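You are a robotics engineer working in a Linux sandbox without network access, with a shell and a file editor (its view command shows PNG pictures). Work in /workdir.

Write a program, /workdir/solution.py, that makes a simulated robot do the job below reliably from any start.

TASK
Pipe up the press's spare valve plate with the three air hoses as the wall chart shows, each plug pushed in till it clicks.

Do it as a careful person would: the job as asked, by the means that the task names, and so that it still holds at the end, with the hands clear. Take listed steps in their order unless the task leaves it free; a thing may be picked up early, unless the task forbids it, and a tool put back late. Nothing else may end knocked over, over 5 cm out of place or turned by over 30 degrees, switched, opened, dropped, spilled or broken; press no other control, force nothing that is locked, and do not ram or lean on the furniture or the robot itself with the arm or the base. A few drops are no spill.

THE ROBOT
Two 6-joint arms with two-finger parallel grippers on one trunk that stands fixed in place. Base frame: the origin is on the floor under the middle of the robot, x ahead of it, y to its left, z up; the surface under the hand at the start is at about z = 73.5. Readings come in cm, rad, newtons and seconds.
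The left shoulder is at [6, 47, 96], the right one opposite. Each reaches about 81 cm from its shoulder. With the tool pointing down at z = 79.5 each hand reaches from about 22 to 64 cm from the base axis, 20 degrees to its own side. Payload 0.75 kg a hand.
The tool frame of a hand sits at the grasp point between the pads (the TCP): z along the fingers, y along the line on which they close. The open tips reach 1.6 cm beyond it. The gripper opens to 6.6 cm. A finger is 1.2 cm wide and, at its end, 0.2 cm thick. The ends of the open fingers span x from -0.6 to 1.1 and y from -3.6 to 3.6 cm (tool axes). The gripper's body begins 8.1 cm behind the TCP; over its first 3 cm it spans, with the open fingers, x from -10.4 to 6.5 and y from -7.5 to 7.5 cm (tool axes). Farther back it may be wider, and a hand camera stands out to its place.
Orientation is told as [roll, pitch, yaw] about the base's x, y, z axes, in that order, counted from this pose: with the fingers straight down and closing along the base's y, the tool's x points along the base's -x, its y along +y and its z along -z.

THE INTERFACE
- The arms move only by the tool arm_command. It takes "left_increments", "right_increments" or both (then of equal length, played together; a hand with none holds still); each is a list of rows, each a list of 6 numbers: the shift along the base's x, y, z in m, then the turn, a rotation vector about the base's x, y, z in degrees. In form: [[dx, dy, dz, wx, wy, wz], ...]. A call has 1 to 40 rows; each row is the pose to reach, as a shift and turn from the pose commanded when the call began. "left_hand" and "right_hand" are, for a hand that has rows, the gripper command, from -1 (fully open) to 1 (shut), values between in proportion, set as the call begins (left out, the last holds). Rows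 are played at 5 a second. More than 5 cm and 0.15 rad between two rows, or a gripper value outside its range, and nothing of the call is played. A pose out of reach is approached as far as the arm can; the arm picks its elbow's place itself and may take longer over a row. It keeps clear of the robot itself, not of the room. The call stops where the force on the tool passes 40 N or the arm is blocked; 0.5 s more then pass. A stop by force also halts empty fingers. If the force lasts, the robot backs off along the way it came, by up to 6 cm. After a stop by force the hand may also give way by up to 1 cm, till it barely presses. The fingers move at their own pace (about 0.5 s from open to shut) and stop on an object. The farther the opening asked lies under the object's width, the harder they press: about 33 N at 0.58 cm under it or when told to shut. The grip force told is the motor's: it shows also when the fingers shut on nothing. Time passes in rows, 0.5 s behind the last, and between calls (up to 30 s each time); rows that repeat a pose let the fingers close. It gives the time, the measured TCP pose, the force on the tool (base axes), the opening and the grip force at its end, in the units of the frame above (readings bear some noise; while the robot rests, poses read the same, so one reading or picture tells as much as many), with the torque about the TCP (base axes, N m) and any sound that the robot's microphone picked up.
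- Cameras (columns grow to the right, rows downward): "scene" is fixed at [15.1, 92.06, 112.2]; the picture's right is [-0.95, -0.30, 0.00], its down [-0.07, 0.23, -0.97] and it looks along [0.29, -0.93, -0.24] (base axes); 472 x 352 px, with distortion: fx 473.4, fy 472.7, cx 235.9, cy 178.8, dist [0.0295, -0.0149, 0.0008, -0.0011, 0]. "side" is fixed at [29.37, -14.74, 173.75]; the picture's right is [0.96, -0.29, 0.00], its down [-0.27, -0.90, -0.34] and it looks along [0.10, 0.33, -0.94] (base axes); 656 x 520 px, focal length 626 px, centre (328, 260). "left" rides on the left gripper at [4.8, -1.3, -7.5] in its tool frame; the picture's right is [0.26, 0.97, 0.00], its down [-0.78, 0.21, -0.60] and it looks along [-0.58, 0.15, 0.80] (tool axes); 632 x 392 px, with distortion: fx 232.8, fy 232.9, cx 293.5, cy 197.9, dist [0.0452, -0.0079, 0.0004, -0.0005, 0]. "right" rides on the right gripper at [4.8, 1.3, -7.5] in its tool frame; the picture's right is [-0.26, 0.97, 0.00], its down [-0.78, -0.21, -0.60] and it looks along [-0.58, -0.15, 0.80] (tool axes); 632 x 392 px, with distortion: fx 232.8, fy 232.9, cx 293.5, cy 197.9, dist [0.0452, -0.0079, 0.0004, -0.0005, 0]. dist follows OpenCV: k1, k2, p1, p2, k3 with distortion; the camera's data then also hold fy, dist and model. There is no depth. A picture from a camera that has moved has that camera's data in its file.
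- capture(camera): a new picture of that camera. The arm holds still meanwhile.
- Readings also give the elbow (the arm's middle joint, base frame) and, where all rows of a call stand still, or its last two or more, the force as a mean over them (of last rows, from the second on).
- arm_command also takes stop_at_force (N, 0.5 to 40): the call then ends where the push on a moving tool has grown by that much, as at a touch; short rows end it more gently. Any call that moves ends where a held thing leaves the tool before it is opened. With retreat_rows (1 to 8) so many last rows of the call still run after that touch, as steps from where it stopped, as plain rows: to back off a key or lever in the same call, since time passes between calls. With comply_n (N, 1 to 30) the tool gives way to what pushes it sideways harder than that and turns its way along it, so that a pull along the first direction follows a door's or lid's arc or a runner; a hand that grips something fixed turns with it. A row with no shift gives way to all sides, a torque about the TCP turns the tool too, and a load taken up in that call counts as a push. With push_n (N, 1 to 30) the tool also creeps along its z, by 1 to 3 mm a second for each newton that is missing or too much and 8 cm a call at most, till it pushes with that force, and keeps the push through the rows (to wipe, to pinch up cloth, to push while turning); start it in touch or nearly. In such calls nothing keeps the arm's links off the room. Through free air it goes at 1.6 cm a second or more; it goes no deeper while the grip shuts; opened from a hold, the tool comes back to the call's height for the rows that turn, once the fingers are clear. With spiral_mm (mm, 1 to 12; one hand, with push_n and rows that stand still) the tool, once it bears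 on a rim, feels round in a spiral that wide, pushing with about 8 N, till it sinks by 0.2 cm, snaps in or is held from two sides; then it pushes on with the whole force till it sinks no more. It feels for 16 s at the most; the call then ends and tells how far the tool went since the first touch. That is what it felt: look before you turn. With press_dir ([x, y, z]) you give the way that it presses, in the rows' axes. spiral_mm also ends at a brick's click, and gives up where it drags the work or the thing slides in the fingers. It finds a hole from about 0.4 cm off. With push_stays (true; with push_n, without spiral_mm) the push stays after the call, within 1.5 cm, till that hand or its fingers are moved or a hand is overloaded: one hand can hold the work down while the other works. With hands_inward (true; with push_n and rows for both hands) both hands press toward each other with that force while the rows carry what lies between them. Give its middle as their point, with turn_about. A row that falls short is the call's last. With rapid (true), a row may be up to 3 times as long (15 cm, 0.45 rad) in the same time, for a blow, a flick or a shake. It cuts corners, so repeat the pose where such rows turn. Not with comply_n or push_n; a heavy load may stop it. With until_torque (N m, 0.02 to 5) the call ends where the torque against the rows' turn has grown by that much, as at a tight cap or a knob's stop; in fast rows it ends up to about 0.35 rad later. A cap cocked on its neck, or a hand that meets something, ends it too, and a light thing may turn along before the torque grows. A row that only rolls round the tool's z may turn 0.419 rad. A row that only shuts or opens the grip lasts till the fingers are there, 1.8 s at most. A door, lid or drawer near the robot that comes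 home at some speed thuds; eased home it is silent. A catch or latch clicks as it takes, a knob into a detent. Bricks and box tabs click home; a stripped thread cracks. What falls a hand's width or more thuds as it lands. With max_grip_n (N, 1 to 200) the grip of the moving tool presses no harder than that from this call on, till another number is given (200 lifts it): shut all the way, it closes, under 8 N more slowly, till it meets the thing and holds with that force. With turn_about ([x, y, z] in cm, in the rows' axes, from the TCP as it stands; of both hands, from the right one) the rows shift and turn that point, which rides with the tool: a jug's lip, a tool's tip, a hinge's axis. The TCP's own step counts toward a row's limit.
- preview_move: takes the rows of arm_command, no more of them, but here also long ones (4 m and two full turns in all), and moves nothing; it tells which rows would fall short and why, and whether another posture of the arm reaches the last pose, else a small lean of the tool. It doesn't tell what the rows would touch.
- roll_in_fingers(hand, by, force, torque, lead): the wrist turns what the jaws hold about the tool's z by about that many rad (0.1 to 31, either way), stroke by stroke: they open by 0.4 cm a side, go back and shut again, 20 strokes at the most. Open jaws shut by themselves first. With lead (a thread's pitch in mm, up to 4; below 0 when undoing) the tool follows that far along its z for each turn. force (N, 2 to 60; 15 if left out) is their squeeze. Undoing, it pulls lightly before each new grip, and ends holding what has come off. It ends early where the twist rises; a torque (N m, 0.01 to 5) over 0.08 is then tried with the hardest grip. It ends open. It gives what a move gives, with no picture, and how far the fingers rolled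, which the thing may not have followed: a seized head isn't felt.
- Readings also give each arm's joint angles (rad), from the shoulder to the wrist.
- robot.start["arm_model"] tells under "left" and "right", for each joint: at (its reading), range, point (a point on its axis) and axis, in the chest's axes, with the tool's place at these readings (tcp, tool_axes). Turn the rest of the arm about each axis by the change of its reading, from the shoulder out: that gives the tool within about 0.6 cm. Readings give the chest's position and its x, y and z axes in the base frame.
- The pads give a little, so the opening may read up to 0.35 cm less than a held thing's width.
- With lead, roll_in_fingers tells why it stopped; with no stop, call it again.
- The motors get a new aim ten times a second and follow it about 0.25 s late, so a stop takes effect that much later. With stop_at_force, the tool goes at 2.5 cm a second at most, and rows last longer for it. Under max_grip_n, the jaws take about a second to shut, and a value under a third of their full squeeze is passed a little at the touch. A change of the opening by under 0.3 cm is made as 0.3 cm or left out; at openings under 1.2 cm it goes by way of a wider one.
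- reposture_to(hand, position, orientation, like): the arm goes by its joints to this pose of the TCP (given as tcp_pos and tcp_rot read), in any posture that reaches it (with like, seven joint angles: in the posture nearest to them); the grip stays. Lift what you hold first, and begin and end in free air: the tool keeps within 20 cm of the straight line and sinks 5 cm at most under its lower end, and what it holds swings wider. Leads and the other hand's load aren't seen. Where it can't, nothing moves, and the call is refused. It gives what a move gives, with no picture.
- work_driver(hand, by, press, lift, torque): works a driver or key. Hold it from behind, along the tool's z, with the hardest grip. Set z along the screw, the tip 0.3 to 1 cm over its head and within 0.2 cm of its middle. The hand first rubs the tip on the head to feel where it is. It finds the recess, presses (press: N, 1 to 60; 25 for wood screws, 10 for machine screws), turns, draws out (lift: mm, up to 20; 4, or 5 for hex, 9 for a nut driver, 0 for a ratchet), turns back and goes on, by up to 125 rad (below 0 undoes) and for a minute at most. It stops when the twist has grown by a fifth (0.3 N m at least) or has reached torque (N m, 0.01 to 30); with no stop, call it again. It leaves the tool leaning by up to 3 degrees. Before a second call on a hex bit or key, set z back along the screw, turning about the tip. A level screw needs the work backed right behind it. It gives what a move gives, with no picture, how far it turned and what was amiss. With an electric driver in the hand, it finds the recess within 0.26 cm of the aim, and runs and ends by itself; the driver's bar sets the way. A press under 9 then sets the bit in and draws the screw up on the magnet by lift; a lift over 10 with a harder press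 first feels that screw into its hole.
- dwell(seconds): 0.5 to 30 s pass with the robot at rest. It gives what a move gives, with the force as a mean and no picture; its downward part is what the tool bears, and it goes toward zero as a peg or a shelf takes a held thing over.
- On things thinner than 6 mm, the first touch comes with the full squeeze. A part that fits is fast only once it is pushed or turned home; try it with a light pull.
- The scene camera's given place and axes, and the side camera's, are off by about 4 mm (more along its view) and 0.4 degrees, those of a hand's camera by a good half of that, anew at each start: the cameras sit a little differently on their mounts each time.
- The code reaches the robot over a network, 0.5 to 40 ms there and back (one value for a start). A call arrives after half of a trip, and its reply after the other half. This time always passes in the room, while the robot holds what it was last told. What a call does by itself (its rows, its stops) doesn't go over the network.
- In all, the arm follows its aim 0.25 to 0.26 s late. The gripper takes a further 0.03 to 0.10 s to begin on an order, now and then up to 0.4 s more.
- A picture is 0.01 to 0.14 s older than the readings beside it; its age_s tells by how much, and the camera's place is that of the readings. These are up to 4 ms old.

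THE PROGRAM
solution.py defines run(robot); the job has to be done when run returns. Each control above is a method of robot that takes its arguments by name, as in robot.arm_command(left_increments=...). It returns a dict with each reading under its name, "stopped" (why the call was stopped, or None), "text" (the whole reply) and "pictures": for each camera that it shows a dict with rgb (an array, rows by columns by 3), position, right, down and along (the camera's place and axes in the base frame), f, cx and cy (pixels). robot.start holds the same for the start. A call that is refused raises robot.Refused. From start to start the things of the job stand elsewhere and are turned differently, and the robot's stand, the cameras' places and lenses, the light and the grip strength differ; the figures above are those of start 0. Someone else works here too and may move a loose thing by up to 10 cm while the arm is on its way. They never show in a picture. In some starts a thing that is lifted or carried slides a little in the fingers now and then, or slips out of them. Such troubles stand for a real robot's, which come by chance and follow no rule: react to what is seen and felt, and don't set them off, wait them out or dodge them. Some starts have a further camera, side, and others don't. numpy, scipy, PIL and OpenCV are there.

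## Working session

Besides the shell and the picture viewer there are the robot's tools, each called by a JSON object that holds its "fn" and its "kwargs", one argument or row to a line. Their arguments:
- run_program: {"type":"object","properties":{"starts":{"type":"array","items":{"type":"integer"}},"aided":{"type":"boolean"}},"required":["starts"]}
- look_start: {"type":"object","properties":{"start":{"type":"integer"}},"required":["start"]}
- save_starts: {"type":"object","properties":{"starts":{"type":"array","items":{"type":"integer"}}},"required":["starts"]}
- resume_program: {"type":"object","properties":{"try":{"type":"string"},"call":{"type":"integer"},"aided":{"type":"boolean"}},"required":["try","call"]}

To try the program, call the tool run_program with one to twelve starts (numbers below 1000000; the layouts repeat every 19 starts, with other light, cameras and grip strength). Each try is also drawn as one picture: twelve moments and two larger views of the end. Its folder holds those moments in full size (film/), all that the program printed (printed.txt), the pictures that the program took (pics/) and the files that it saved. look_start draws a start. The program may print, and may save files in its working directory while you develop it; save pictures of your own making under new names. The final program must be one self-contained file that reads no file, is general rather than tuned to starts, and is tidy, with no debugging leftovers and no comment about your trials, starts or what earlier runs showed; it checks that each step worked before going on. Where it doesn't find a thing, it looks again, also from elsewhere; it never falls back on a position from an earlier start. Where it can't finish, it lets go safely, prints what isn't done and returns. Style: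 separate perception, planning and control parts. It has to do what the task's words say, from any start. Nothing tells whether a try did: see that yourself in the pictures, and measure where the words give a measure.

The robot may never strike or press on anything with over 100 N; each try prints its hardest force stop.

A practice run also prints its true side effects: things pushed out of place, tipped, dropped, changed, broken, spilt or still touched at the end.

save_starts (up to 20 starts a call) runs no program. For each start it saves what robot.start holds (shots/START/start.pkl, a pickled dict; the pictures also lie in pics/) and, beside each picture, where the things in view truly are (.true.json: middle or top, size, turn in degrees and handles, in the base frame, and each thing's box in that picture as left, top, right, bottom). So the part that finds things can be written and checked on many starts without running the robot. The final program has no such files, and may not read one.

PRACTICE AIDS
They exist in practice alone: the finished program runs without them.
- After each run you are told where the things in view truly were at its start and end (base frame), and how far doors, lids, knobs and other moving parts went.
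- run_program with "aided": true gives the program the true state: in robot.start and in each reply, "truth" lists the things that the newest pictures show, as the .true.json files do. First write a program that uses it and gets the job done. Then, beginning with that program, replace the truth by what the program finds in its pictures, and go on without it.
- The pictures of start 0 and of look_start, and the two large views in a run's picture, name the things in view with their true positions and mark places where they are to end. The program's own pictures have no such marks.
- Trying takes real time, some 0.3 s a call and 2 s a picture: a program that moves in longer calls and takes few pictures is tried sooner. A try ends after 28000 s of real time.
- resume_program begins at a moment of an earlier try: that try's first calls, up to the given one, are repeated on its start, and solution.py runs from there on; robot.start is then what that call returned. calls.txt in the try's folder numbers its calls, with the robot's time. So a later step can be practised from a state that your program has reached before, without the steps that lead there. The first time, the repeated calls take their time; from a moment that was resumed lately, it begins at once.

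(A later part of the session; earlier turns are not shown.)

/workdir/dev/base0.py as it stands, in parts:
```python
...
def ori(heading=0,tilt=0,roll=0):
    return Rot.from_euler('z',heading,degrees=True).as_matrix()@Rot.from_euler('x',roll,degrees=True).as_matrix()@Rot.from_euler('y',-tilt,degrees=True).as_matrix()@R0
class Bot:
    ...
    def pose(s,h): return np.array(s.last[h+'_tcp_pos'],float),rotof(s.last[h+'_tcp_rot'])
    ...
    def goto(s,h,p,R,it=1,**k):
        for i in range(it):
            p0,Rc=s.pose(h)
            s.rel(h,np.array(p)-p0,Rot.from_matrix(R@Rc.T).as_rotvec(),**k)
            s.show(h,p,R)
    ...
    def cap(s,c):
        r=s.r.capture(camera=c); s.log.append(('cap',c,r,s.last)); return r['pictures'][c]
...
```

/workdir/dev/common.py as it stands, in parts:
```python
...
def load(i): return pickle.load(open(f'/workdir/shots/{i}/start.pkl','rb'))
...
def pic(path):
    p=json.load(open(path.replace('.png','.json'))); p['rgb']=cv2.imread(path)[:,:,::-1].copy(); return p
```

View /workdir/v/a.png

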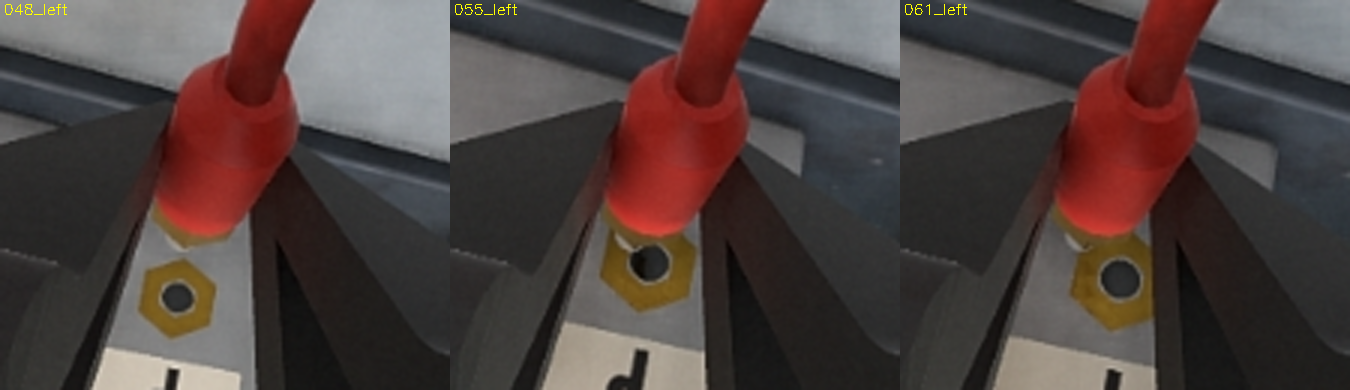

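```bash
mkdir -p /workdir/src; cd /workdir/src; cat > a_geom.py <<'E'
import itertools
from dataclasses import dataclass, field

import cv2
import numpy as np
from scipy import ndimage
from scipy.spatial.transform import Rotation


# ======================================================================================
# Geometry
# ======================================================================================

X, Y, Z = np.eye(3)


def unit(v):
    v = np.asarray(v, float)
    return v / np.maximum(np.linalg.norm(v, axis=-1, keepdims=True), 1e-9)


def turn(rotvec):
    return Rotation.from_rotvec(np.asarray(rotvec, float)).as_matrix()


def rotvec(matrix):
    return Rotation.from_matrix(matrix).as_rotvec()


def level(heading):
    """Horizontal unit vector at a heading in degrees."""
    return np.array([np.cos(np.radians(heading)), np.sin(np.radians(heading)), 0.0])


def heading_of(v):
    return float(np.degrees(np.arctan2(v[1], v[0])))


def wrap(degrees):
    return (degrees + 180.0) % 360.0 - 180.0


class Pose:
    """A rigid transform: rotation matrix R and position p (cm)."""

    def __init__(self, R=np.eye(3), p=(0.0, 0.0, 0.0)):
        self.R, self.p = np.array(R, float), np.array(p, float)

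    def __matmul__(self, other):
        return Pose(self.R @ other.R, self.R @ other.p + self.p)

    def __call__(self, points):
        return np.asarray(points, float) @ self.R.T + self.p

    def inv(self):
        return Pose(self.R.T, -self.R.T @ self.p)

    def moved(self, shift, spin=(0.0, 0.0, 0.0)):
        """Shifted, and turned about its own origin; both are given in the outer axes."""
        return Pose(turn(spin) @ self.R, self.p + shift)

    def to(self, other):
        """The shift and turn (six numbers) that lead from this pose to the other."""
        return np.r_[other.p - self.p, rotvec(other.R @ self.R.T)]


TOOL_DOWN = np.diag([-1.0, 1.0, -1.0])


def tool_axes(heading, tilt, roll=0.0):
    """Fingers tilted from straight down towards the heading, then rolled about the heading."""
    return Rotation.from_euler("ZXY", [heading, roll, -tilt], degrees=True).as_matrix() @ TOOL_DOWN

E
cat > b_image.py <<'E'

# ======================================================================================
# Perception: pictures and edge fitting
# ======================================================================================

LIGHT, BRASS = 0, 1


class Picture:
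    """An image with its lens and the camera pose that the robot reports (base frame)."""

    def __init__(self, data):
        self.rgb = np.asarray(data["rgb"], np.float32)[:, :, :3]
        self.height, self.width = self.rgb.shape[:2]
        self.focal = np.array([data["f"], data.get("fy") or data["f"]], float)
        self.centre = np.array([data["cx"], data["cy"]], float)
        self.dist = np.zeros(5) if data.get("dist") is None else np.array(data["dist"], float)
        u, _, vt = np.linalg.svd(np.array([data["right"], data["down"], data["along"]], float).T)
        self.pose = Pose(u @ vt, data["position"])
        red, green, blue = cv2.split(cv2.GaussianBlur(self.rgb, (0, 0), 0.6))
        self.channels = np.stack([0.3 * red + 0.59 * green + 0.11 * blue, 0.6 * red + 0.4 * green - blue])

    def project(self, points):
        """Pixels of points given in the camera's axes; far off the picture if out of view."""
        points = np.asarray(points, float)
        depth = np.maximum(points[..., 2], 1e-3)
        x, y = np.clip(points[..., 0] / depth, -2.2, 2.2), np.clip(points[..., 1] / depth, -2.2, 2.2)
        k1, k2, p1, p2, k3 = self.dist
        r2 = np.minimum(x * x + y * y, 4.0)
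        radial = 1 + r2 * (k1 + r2 * (k2 + r2 * k3))
        xd = x * radial + 2 * p1 * x * y + p2 * (r2 + 2 * x * x)
        yd = y * radial + p1 * (r2 + 2 * y * y) + 2 * p2 * x * y
        return np.stack([xd, yd], -1) * self.focal + self.centre

    def rays(self, pixels):
        """Unit rays through pixels, in the camera's axes."""
        matrix = np.array([[self.focal[0], 0, self.centre[0]], [0, self.focal[1], self.centre[1]], [0, 0, 1]])
        flat = cv2.undistortPoints(np.asarray(pixels, float).reshape(-1, 1, 2), matrix, self.dist).reshape(-1, 2)
        return unit(np.c_[flat, np.ones(len(flat))])

    def inside(self, pixels, border=3):
        u, v = pixels[..., 0], pixels[..., 1]
        return (u >= border) & (u < self.width - 1 - border) & (v >= border) & (v < self.height - 1 - border)

    def lookup(self, image, pixels):
        """Nearest-pixel values of an image of this picture's size."""
        u = np.clip(np.rint(pixels[..., 0]).astype(int), 0, self.width - 1)
        v = np.clip(np.rint(pixels[..., 1]).astype(int), 0, self.height - 1)
        return image[v, u]


def sample(image, pixels):
    return ndimage.map_coordinates(image, [pixels[..., 1], pixels[..., 0]], order=1, mode="nearest")


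@dataclass
class Edges:
    """Points on a model's edges: the image is `sign` brighter in `channel` against `outward`."""
    point: np.ndarray
    tangent: np.ndarray
    outward: np.ndarray
    channel: np.ndarray
    sign: np.ndarray
    sigma: np.ndarray

    @staticmethod
    def at(points, tangent, outward, channel, sign, sigma):
        count = len(points)
        vectors = [np.broadcast_to(v, (count, 3)) for v in (points, tangent, outward)]
        return Edges(*vectors, *(np.full(count, v) for v in (channel, sign, sigma)))

    @staticmethod
    def line(start, end, count, outward, channel, sign, sigma):
        start, end = np.asarray(start, float), np.asarray(end, float)
        points = start + np.outer((np.arange(count) + 1) / (count + 1), end - start)
        return Edges.at(points, unit(end - start), outward, channel, sign, sigma)

    @staticmethod
    def join(parts):
        return Edges(*(np.concatenate(column) for column in zip(*(vars(part).values() for part in parts))))

    def __getitem__(self, keep):
        return Edges(*(column[keep] for column in vars(self).values()))

    def in_picture(self, picture, to_camera):
        """Pixels of the points, and the outward unit normals of the edges there."""
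        pixels = picture.project(to_camera(self.point))
        along = unit(picture.project(to_camera(self.point + 0.02 * self.tangent)) - pixels)
        normals = np.c_[-along[:, 1], along[:, 0]]
        out = picture.project(to_camera(self.point + 0.02 * self.outward)) - pixels
        return pixels, normals * np.where(np.sum(out * normals, 1) < 0, -1.0, 1.0)[:, None]


def find_edges(channels, edges, pixels, normals, reach, least=5.0):
    """Looks along each normal for the step that the model expects. Gives offsets (px) and a found flag."""
    steps = np.arange(-reach - 1.5, reach + 1.51, 0.5)
    along = np.c_[-normals[:, 1], normals[:, 0]]
    spots = pixels[:, None, None] + steps[None, :, None, None] * normals[:, None, None] \
        + np.array([-1.0, 0.0, 1.0])[None, None, :, None] * along[:, None, None]
    profile = np.zeros(spots.shape[:2])
    for index, image in enumerate(channels):
        mine = edges.channel == index
        profile[mine] = sample(image, spots[mine]).mean(2)
    slope = (profile[:, :-4] - profile[:, 4:]) * edges.sign[:, None]
    steps = steps[2:-2]
    middle = slope[:, 1:-1]
    peaks = (middle >= slope[:, :-2]) & (middle >= slope[:, 2:]) & (middle > least)
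    merit = peaks * np.sqrt(np.maximum(middle, 0)) * np.exp(-0.7 * (steps[1:-1] / reach) ** 2)
    best, rows = merit.argmax(1) + 1, np.arange(len(pixels))
    before, top, after = (slope[rows, best + k] for k in (-1, 0, 1))
    fraction = np.clip(0.5 * (before - after) / np.minimum(before - 2 * top + after, -1e-6), -1, 1)
    return steps[best] + 0.5 * fraction, merit.max(1) > 0


def robust_fit(residuals, guess, prior_mean, prior_sigma, scale=2.0, rounds=4):
    """Gauss-Newton with Cauchy weights and a Gaussian prior. Gives the solution and its covariance."""
    x = np.array(guess, float)
    information = np.diag(1.0 / np.square(prior_sigma))
    for _ in range(rounds):
        r = residuals(x)
        jacobian = np.stack([(residuals(x + 1e-4 * e) - r) / 1e-4 for e in np.eye(len(x))], 1)
        weighted = jacobian / (1 + (r / scale) ** 2)[:, None]
        hessian = weighted.T @ jacobian + information
        x -= np.linalg.solve(hessian, weighted.T @ r + information @ (x - prior_mean))
    return x, np.linalg.inv(hessian)

E
cat > ../dev/platecal.py <<'E'
exec(open('/workdir/src/a_geom.py').read()); exec(open('/workdir/src/b_image.py').read())
from common import pic,load
np.set_printoptions(precision=2,suppress=True,linewidth=170)
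D0=dict(pz=4.2,yO=22,yP=12,yA=7,yB=2,yC=-8,yR=-18,lw=1.72,l0=1.41,l1=2.98,lx=-0.02,hx=.96,hxx=-0.02,hole=.35,
  px0=-1.4,px1=8.5,py0=-27,py1=27,th=0.63, vy0=-.65,vy1=14.65,vd=3.6,vt=7.7,rw=2.4,rd=4.6,rt=7.7,cw=2.2,cd=5.6,ct=7.7,rr=0.2,ty=3.5,tx0=0.6,tx1=3.0,tt=10.4)
def boxes(d):
    g=type('o',(),d)
    return [((g.px0,g.py0,0),(g.px1,g.py1,g.th),55,0.08),((0,g.yO-g.rw,g.th),(g.rd,g.yO+g.rw,g.rt),30,g.rr),((0,g.vy0,g.th),(g.vd,g.vy1,g.vt),140,g.rr),
      ((0,g.yC-g.cw,g.th),(g.cd,g.yC+g.cw,g.ct),140,g.rr),((0,g.yR-g.cw,g.th),(g.cd,g.yR+g.cw,g.ct),140,g.rr),((g.tx0,g.yA-g.ty,g.vt),(g.tx1,g.yA+g.ty,g.tt),40,g.rr),
      ((0.3,g.yR,1.2),(g.cd-.3,g.yC,7.2),-1,0),((0.6,g.yO-1.8,g.rt),(4.2,g.yO+1.8,13),-1,0),((1.5,g.yR-7,3),(4,g.yR,5.5),-1,0)]
def cast(B,o,pts):
    d=unit(pts-o); d=np.where(np.abs(d)<1e-9,1e-9,d)
    lo=np.array([b[0] for b in B],float); hi=np.array([b[1] for b in B],float)
    a=(lo[None]-o)/d[:,None]; b=(hi[None]-o)/d[:,None]
    n=np.minimum(a,b).max(2); f=np.maximum(a,b).min(2)
    t=np.where((n<f)&(n>0),n,np.inf)
    tt=np.where(d[:,2]<0,-o[2]/d[:,2],np.inf); tw=np.where(d[:,0]>0,(8.6-o[0])/d[:,0],np.inf)
    t=np.c_[t,tt,tw]; return t.argmin(1)
def model(d,o,ref=None):
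    g=type('o',(),d); parts=[];own=[];tag=[]
    for y,k in zip([g.yO,g.yP,g.yA,g.yB,g.yC,g.yR],[1,2,2,2,3,4]):
        c=np.array([g.hxx,y,g.pz]); n0=len(parts)
        v=[c+g.hx*np.array([0,np.sin(a),np.cos(a)]) for a in np.radians(np.arange(0,361,60))]
        for a,b in zip(v,v[1:]): parts.append(Edges.line(a,b,3,unit((a+b)/2-c),BRASS,1,.4)); tag.append('hex')
        a=np.radians(np.arange(0,360,45)); r=np.c_[0*a,np.sin(a),np.cos(a)]
        parts.append(Edges.at(c+g.hole*r,np.cross(X,r),r,LIGHT,-1,.4)); tag.append('hole')
        for s in (-1,1):
            parts.append(Edges.line([g.lx,y+s*g.lw,g.pz+g.l0],[g.lx,y+s*g.lw,g.pz+g.l1],4,s*Y,LIGHT,1,.4)); tag.append('lab')
        for z,s in((g.l0,-1),(g.l1,1)): parts.append(Edges.line([g.lx,y-g.lw,g.pz+z],[g.lx,y+g.lw,g.pz+z],7,s*Z,LIGHT,1,.4)); tag.append('lab')
        own+=[-k]*(len(parts)-n0)
    B=boxes(d); B0=boxes(ref or d)
    for k,(lo,hi,lum,r) in enumerate(B):
        if lum<0: continue
        lo,hi=np.array(lo,float),np.array(hi,float); l0,h0=np.array(B0[k][0],float),np.array(B0[k][1],float)
        for ax in range(3):
            i,j=[a for a in range(3) if a!=ax]
            for si in(-1,1):
                for sj in(-1,1):
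                    fi=(o[i]>h0[i]) if si>0 else (o[i]<l0[i]); fj=(o[j]>h0[j]) if sj>0 else (o[j]<l0[j])
                    if fi==fj: continue
                    a=lo.copy(); a[i]=(hi if si>0 else lo)[i]-si*r; a[j]=(hi if sj>0 else lo)[j]-sj*r; b=a.copy(); b[ax]=hi[ax]
                    n=unit(np.cross(np.eye(3)[ax],a-o)); n*=np.sign(n[i]*si+n[j]*sj)
                    parts.append(Edges.line(a+r*n,b+r*n,max(1,int((h0[ax]-l0[ax])/.6)),n,LIGHT,1,.7)); own.append(k); tag.append(f'box{k}_{ax}{si:+d}{sj:+d}')
    own=np.concatenate([[k]*len(p.point) for k,p in zip(own,parts)]); tag=np.concatenate([[k]*len(p.point) for k,p in zip(tag,parts)])
    E=Edges.join(parts)
    if ref is not None: return E
    lum=np.array([b[2] for b in B]+[170,95]); face=np.array([False]*len(own)); face[:6*(18+8+22)]=True
    eps=(np.linalg.norm(E.point-o,axis=1)*0.004+0.1)[:,None]
    a=cast(B,o,E.point-eps*E.outward); b=cast(B,o,E.point+eps*E.outward)
    ok=np.where(face,(a==-own)&(o[0]<-1),(a==own)&(lum[b]>0)&(np.abs(lum[a]-lum[b])>=24)&~((lum[a]==140)&(lum[b]==170)))
    E.sign=np.where(face,E.sign,np.sign(lum[a]-lum[b]))
    return E,ok,tag
def fit(P,cam,d,mask=None,sig=(1,1,1,.06,.06,.06),reaches=(8,5,3,2,2),coarse=0):
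    x=np.zeros(8)
    def C(x): return cam.moved(x[:3],x[3:6])
    if coarse:
        E,ok,tag=model(d,cam.p); uv,n=E.in_picture(P,cam.inv()); ok&=P.inside(uv); E=E[ok];uv=uv[ok];n=n[ok]
        ch=[cv2.GaussianBlur(c,(0,0),1.5) for c in P.channels]
        G=np.stack([np.stack([cv2.Sobel(c,cv2.CV_32F,1,0)/8,cv2.Sobel(c,cv2.CV_32F,0,1)/8],-1) for c in ch]); G=G/(np.linalg.norm(G,axis=-1,keepdims=True)+3)
        if mask is not None: G[:,mask]=0
        best=(-1e9,)
        for rz in np.radians([-3,-1.5,0,1.5,3]) if coarse>3 else [0]:
          st=2/P.focal[0]
          for rx in np.arange(-coarse/57.3,coarse/57.3,st):
            for ry in np.arange(-coarse/57.3,coarse/57.3,st):
                w=cam.R@[rx,ry,rz]; q=P.project(cam.moved(0,w).inv()(E.point)); u=np.clip(np.rint(q).astype(int),0,[P.width-1,P.height-1])
                s=np.sum(np.maximum(0,-(G[E.channel,u[:,1],u[:,0]]*n).sum(1)*E.sign)**2/E.sigma)
                if s>best[0]: best=(s,w)
        x[3:6]=best[1]
    for reach in reaches:
        c=C(x); E,ok,tag=model(d,c.p); uv,n=E.in_picture(P,c.inv()); ok&=P.inside(uv)
        size=P.focal[0]/np.linalg.norm(E.point-c.p,axis=1)
        ok&=~((tag=='hole')&(size<9))
        if mask is not None: ok&=~P.lookup(mask,uv)
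        off,f=find_edges(P.channels,E,uv,n,reach); tot=ok.sum(); ok&=f
        e=E[ok]; tgt=(uv+off[:,None]*n)[ok]; nn=n[ok]
        def res(x): return (((P.project(C(x).inv()(e.point))-tgt)*nn).sum(1)+x[6+e.channel]*e.sign)/e.sigma
        x,cov=robust_fit(res,x,np.zeros(8),np.r_[sig,.3,.3],scale=max(1.5,reach/1.5))
    r=res(x)*e.sigma
    return dict(x=x,cam=C(x),cov=cov,ok=ok,tgt=tgt,nn=nn,r=r,tag=tag[ok],e=e,tot=tot,P=P,cam0=cam,o=c.p,sig=sig)
def draw(F,s=2):
    P=F['P']; im=cv2.resize(P.rgb[:,:,::-1].astype(np.uint8),None,fx=s,fy=s,interpolation=cv2.INTER_CUBIC)
    uv=P.project(F['cam'].inv()(F['e'].point))
    for u,r in zip(uv,F['r']): cv2.circle(im,tuple(np.rint((u+.5)*s-.5).astype(int).tolist()),1,(0,255,0) if abs(r)<.8 else (0,0,255),-1)
    return im
def lmask(w):
    m=np.zeros((392,632),np.uint8); t=(6.6-w)/(6.6-1.34)
    L=np.array([[215,125],[215,146],[62,392],[0,392],[0,138]])*(1-t)+t*np.array([[279,140],[279,160],[200,392],[0,392],[0,150]])
    R=np.array([[366,163],[355,182],[398,392],[632,392],[632,250]])*(1-t)+t*np.array([[312,152],[301,170],[308,392],[632,392],[632,290]])
    cv2.fillPoly(m,[L.astype(np.int32),R.astype(np.int32)],1); return m>0
def hosemask(P):
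    r,g,b=cv2.split(P.rgb); return cv2.dilate((((r>g*1.9)&(r>60))|((b>r*2)&(b>90))).astype(np.uint8),np.ones((7,7)))>0
if __name__=='__main__':
    W=Pose(p=[55.7,13.8,73.5]).inv(); ims=[]
    for k,w in [('005',6.6),('008',6.6),('012',6.6),('015',6.6),('018',6.6),('023',6.6),('026',6.6),('030',4.3),('045',1.34)]:
        P=Picture(pic(f'/workdir/runs/003_start0/pics/{k}_left.png')); F=fit(P,W@P.pose,D0,lmask(w)|hosemask(P),coarse=5)
        print(k,F['x'][:3],np.degrees(F['x'][3:6]),F['x'][6:],F['tot'],len(F['r']),np.mean(np.abs(F['r'])<.8).round(2),np.median(np.abs(F['r'])).round(2)); ims.append(draw(F,1))
    cv2.imwrite('/workdir/v/a.png',np.vstack([np.hstack(ims[j:j+3]) for j in (0,3,6)]))
E
cd ../dev; python3 platecal.py
```

```text
005 [-0.11 -0.17 -0.23] [-0.44 -0.01  0.62] [0.02 0.07] 380 364 0.9 0.12
008 [-0.07  0.06 -0.55] [-0.71 -0.62  0.21] [ 0.01 -0.1 ] 261 244 0.87 0.35
012 [-0.16 -0.05 -0.71] [-0.46 -1.72  0.53] [ 0.01 -0.  ] 163 156 0.78 0.37
015 [-0.02  0.06 -0.35] [-0.37  0.23  0.19] [-0.2  -0.05] 217 188 0.74 0.39
018 [ 0.19 -0.14 -0.63] [-0.19 -0.94  1.25] [-0.08 -0.38] 245 193 0.88 0.4
023 [-0.04 -0.03 -0.45] [-0.51 -0.17  0.41] [-0.26 -0.19] 281 263 0.76 0.43
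026 [-0.02  0.01 -0.38] [-0.51  0.09  0.31] [-0.28 -0.14] 353 333 0.8 0.45
030 [-0.   -0.06 -0.51] [-0.72 -0.56  0.51] [-0.12 -0.15] 316 295 0.86 0.34
045 [ 0.07 -0.08 -0.58] [-0.45 -0.73  0.72] [-0.06 -0.35] 139 133 0.86 0.24
```

View /workdir/v/a.png

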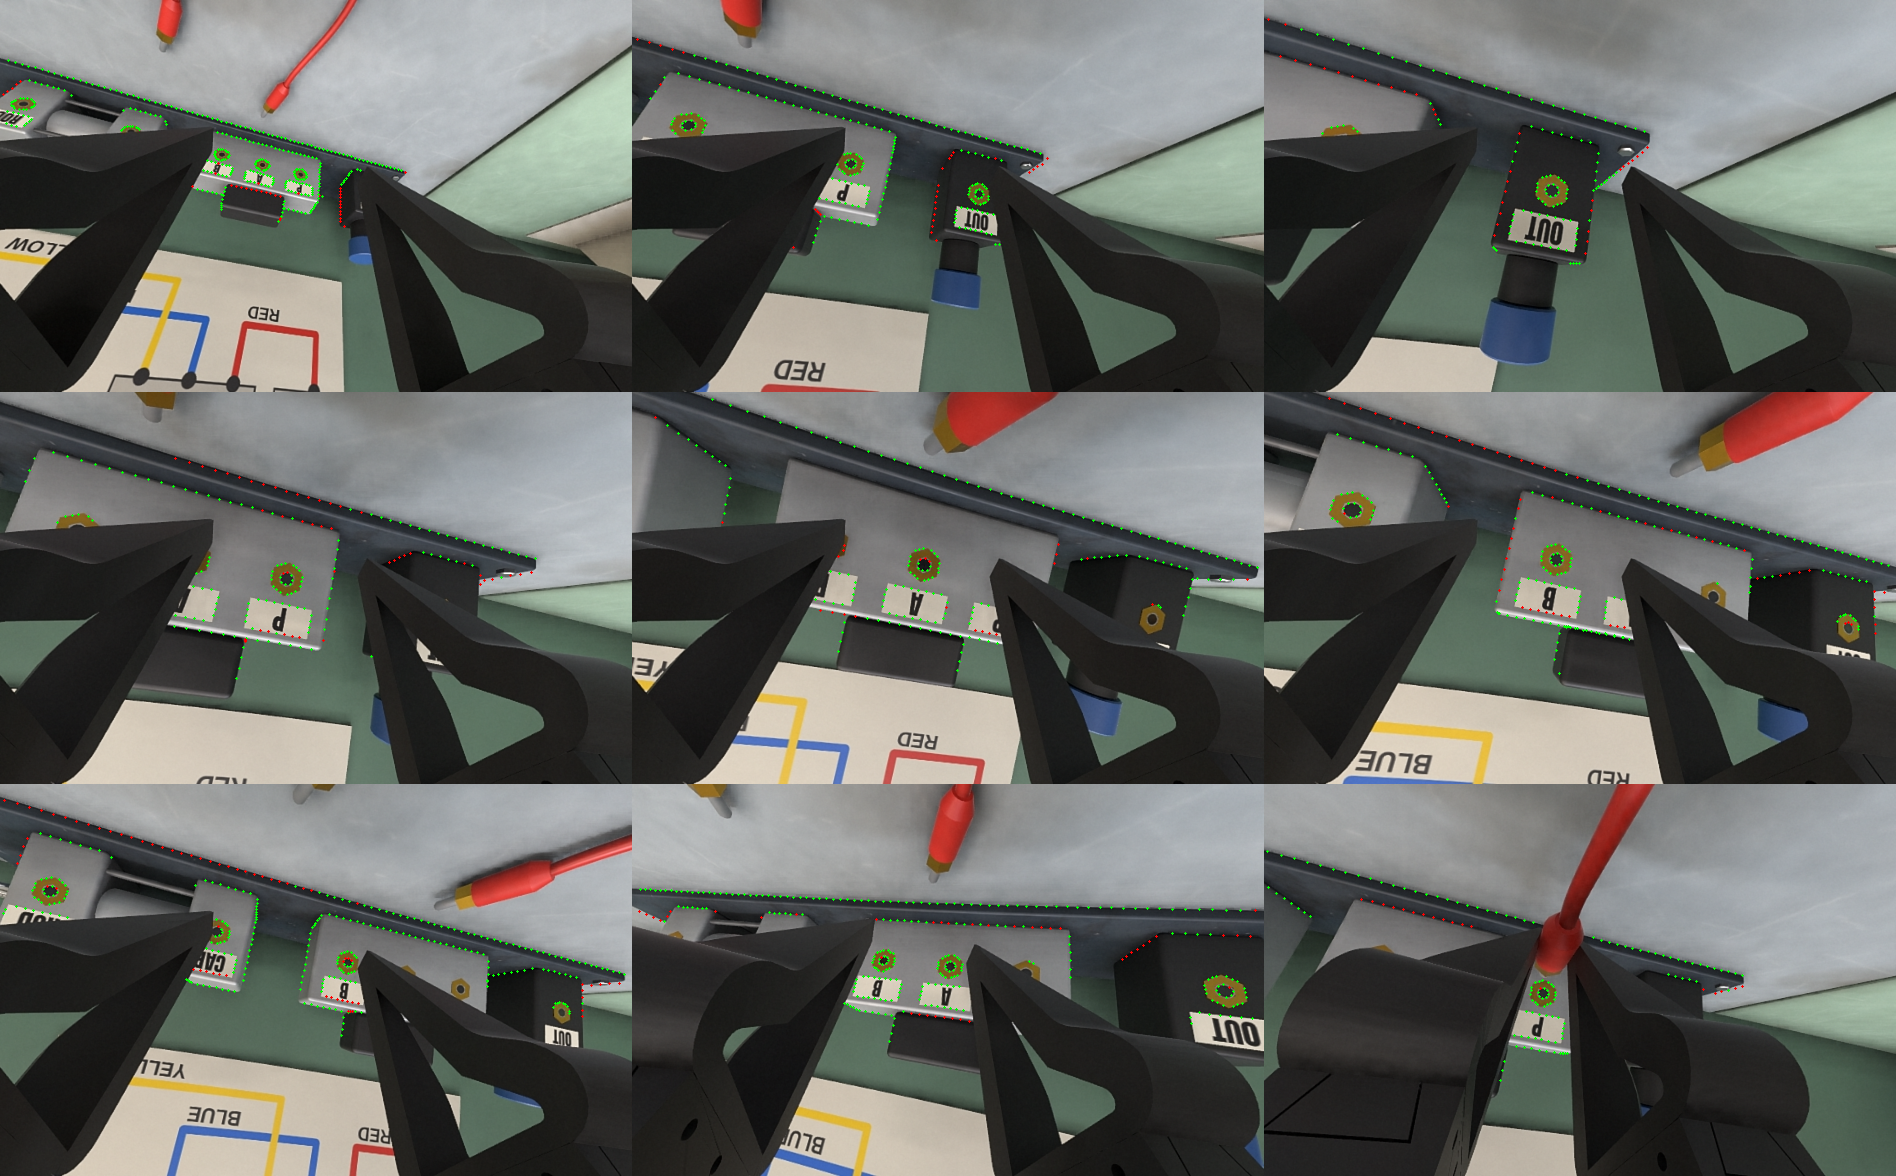

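```bash
cd /workdir/dev; cat > t4.py <<'E'
from platecal import *
import pickle,time
def grads(P,s=1.2):
    ch=[cv2.GaussianBlur(c,(0,0),s) for c in P.channels]
    G=np.stack([np.stack([cv2.Sobel(c,cv2.CV_32F,1,0)/8,cv2.Sobel(c,cv2.CV_32F,0,1)/8],-1) for c in ch]); return G/(np.linalg.norm(G,axis=-1,keepdims=True)+3)
def search(P,d):
    G=grads(P); W0=Pose(p=[54,8,73.5]); cam=W0.inv()@P.pose
    E,ok,tag=model(d,cam.p); ok&=(tag!='hole')&(tag!='hex'); E=E[ok]; uv,n=E.in_picture(P,cam.inv())
    xs=np.arange(-9,9.1,.5); ys=np.arange(-14,14.1,.5); S=np.zeros((len(xs),len(ys)))
    for i,x in enumerate(xs):
        q=P.project(cam.inv()(E.point[None]+np.c_[0*ys+x,ys,0*ys][:,None])); u=np.clip(np.rint(q).astype(int),0,[P.width-1,P.height-1])
        S[i]=np.mean(P.inside(q)*np.maximum(0,-(G[E.channel[None],u[...,1],u[...,0]]*n).sum(-1)*E.sign)**2,1)
    i,j=np.unravel_index(S.argmax(),S.shape); S2=S.copy(); S2[max(0,i-4):i+5,max(0,j-4):j+5]=0
    return np.array([54+xs[i],8+ys[j],73.5]),S.max(),S2.max()
if __name__=='__main__':
  out={}
  for i in range(19):
    s=load(i); o=[]
    for c in ['scene','side']:
        P=Picture(s['pictures'][c]); p,a,b=search(P,D0)
        F=fit(P,Pose(p=p).inv()@P.pose,D0,hosemask(P),sig=(2,2,.3,.007,.007,.007),reaches=(5,3,2,2))
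        W=P.pose@F['cam'].inv(); out[i,c]=W.p
        print(i,c,p[:2],'%.2f %.2f'%(a,b),W.p,np.degrees(rotvec(W.R)),F['tot'],np.sum(np.abs(F['r'])<.8),end=' | ')
    print()
  pickle.dump(out,open('plates.pkl','wb'))
E
time python3 t4.py
```

```text
0 scene [55.5 14. ] 0.50 0.32 [55.15 14.99 73.98] [ 0.33 -0.61  0.24] 549 425 | 0 side [55.5 13.5] 0.39 0.21 [55.69 13.55 73.92] [-0.22 -1.53 -0.14] 642 416 | 
1 scene [56. 10.] 0.52 0.33 [54.89  8.41 74.4 ] [-0.04 -0.52  0.23] 548 460 | 1 side [56.   8.5] 0.47 0.30 [55.59  9.36 74.11] [ 0.24 -0.61  0.33] 555 454 | 
2 scene [50.5 14. ] 0.48 0.29 [50.27 14.46 73.5 ] [ 0.51 -0.62 -0.12] 555 455 | 2 side [51.  14.5] 0.41 0.30 [51.2  14.41 73.98] [ 0.31 -1.89  0.19] 654 407 | 
3 scene [57. 18.] 0.53 0.38 [55.59 19.48 74.35] [ 0.08 -0.03  0.37] 559 477 | 3 side [56.  19.5] 0.44 0.27 [55.7  18.59 74.04] [-0.21 -1.22 -0.12] 577 441 | 
4 scene [51.   9.5] 0.51 0.29 [50.86  9.46 73.65] [ 0.27 -0.04  0.01] 578 476 | 4 side [51.   8.5] 0.34 0.20 [51.13  8.43 74.1 ] [-0.27 -1.44  0.  ] 626 387 | 
5 scene [57.   7.5] 0.45 0.35 [55.37  9.23 74.97] [-0.26 -0.52  0.29] 560 461 | 5 side [56.   9.5] 0.43 0.27 [55.94  9.21 73.77] [-0.17 -1.61 -0.01] 609 451 | 
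6 scene [51.  8.] 0.48 0.39 [50.59  9.41 74.51] [ 0.04 -0.8   0.31] 529 394 | 6 side [52.  10.5] 0.37 0.22 [50.14  8.65 74.61] [ 0.02 -0.02 -0.12] 577 486 | 
7 scene [45.  9.] 0.37 0.26 [44.98  8.63 73.07] [ 0.4  -0.29 -0.11] 513 388 | 7 side [46.5  9.5] 0.51 0.29 [46.02  9.28 74.14] [-0.15 -0.62 -0.18] 571 490 | 
8 scene [50.5 14. ] 0.53 0.32 [50.26 14.16 73.59] [ 0.33 -0.38  0.24] 561 458 | 8 side [51.  14.5] 0.39 0.22 [51.21 14.29 73.63] [ 0.14 -1.52 -0.14] 640 392 | 
9 scene [55.5 15. ] 0.47 0.30 [55.78 14.79 73.42] [ 0.57 -0.35  0.56] 549 429 | 9 side [56.  13.5] 0.41 0.24 [56.07 13.75 73.78] [ 0.07 -1.86 -0.15] 649 471 | 
10 scene [55.5 14. ] 0.48 0.30 [55.17 14.69 73.89] [ 0.28 -0.45  0.14] 554 437 | 10 side [55.5 14.5] 0.41 0.22 [55.47 14.29 73.81] [-0.04 -1.05 -0.17] 602 431 | 
11 scene [51.  10.5] 0.44 0.35 [50.7   9.73 74.16] [ 0.27 -0.96  0.22] 534 408 | 11 side [51.  8.] 0.46 0.28 [50.44  9.14 74.19] [ 0.09 -0.48  0.02] 549 433 | 
12 scene [50.5 14.5] 0.45 0.27 [50.3  14.76 73.47] [ 0.41 -0.32 -0.11] 548 433 | 12 side [51.5 14.5] 0.36 0.20 [51.2  14.52 74.08] [-0.15 -1.39 -0.02] 611 379 | 
13 scene [50.5 13.5] 0.52 0.30 [50.67 13.61 73.41] [-0.13 -0.31  0.12] 544 453 | 13 side [51. 14.] 0.50 0.29 [50.49 14.7  74.08] [ 0.38 -0.65  0.1 ] 558 463 | 
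14 scene [51.5  2.5] 0.40 0.28 [50.92  3.53 74.75] [-0.05 -1.71 -0.13] 565 398 | 14 side [51.   3.5] 0.37 0.23 [50.91  3.78 73.98] [-0.16 -2.3  -0.16] 662 407 | 
15 scene [51.   8.5] 0.46 0.33 [50.68  9.11 74.25] [ 0.29 -1.57  0.07] 545 398 | 15 side [51.  9.] 0.41 0.24 [51.03  9.02 73.1 ] [-0.2  -1.34 -0.4 ] 620 392 | 
16 scene [56.   9.5] 0.50 0.34 [56.02  9.41 73.29] [-0.22 -0.37  0.01] 540 451 | 16 side [56.   8.5] 0.42 0.31 [55.59  9.08 74.77] [ 0.05 -1.01 -0.02] 555 442 | 
17 scene [57.5 13. ] 0.46 0.34 [56.78 14.46 74.78] [ 0.02 -1.29  0.49] 548 415 | 17 side [55.5 14. ] 0.40 0.21 [55.64 13.73 73.74] [-0.21 -1.6  -0.08] 621 428 | 
18 scene [55.  9.] 0.50 0.33 [54.7   8.72 73.92] [ 0.13 -0.24  0.16] 545 433 | 18 side [56.  8.] 0.41 0.30 [55.5   9.02 75.1 ] [ 0.25 -1.85 -0.14] 573 420 | 
real	0m6.922s
user	0m6.880s
sys	0m0.204s
```

```bash
cd /workdir; cat > solution.py <<'E'
import sys; sys.path.insert(0,'/workdir/dev')
from base0 import *
import t4, platecal as pc
def run(robot):
    b=Bot(robot)
    p=np.mean([t4.search(pc.Picture(robot.start['pictures'][c]),pc.D0)[0] for c in ('scene','side')],0)
    p=np.array([round((p[0]-1)/5)*5+.8,round((p[1]+1)/5)*5-1,73.5]); print('plate',p)
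    rng=np.random.default_rng(int(robot.start['left_tcp_pos'][0]*100))
    b.goto('right',[30,-35,100],ori(0,10))
    for h,sg in (('left',1),('right',-1)):
        sh=np.array([6,47*sg,96]); n=0
        while n<14:
            z=rng.choice([5.5,7,10,16,22]); x=-rng.uniform(5,10)-max(0,z-8)*.6
            tilt=rng.uniform(15,45) if z<12 else rng.uniform(0,30)
            R=ori(rng.uniform(-25,25)*(z>6),tilt,-sg*rng.uniform(0,25)*(rng.random()<.4)); t=p+[x,rng.uniform(-20,24),z]
            if np.linalg.norm(t-20*R[:,2]-sh)>57.5 or np.linalg.norm(t-b.pose(h)[0])>(25 if n else 99): continue
            b.goto(h,t,R,grip=float(rng.choice([-1,-1,0,0.58]))); b.cap(h); n+=1
        b.goto(h,[30,35*sg,100],ori(0,10))
    pickle.dump((p,b.log),open('log.pkl','wb'))
E
```

```text
(no output)
```

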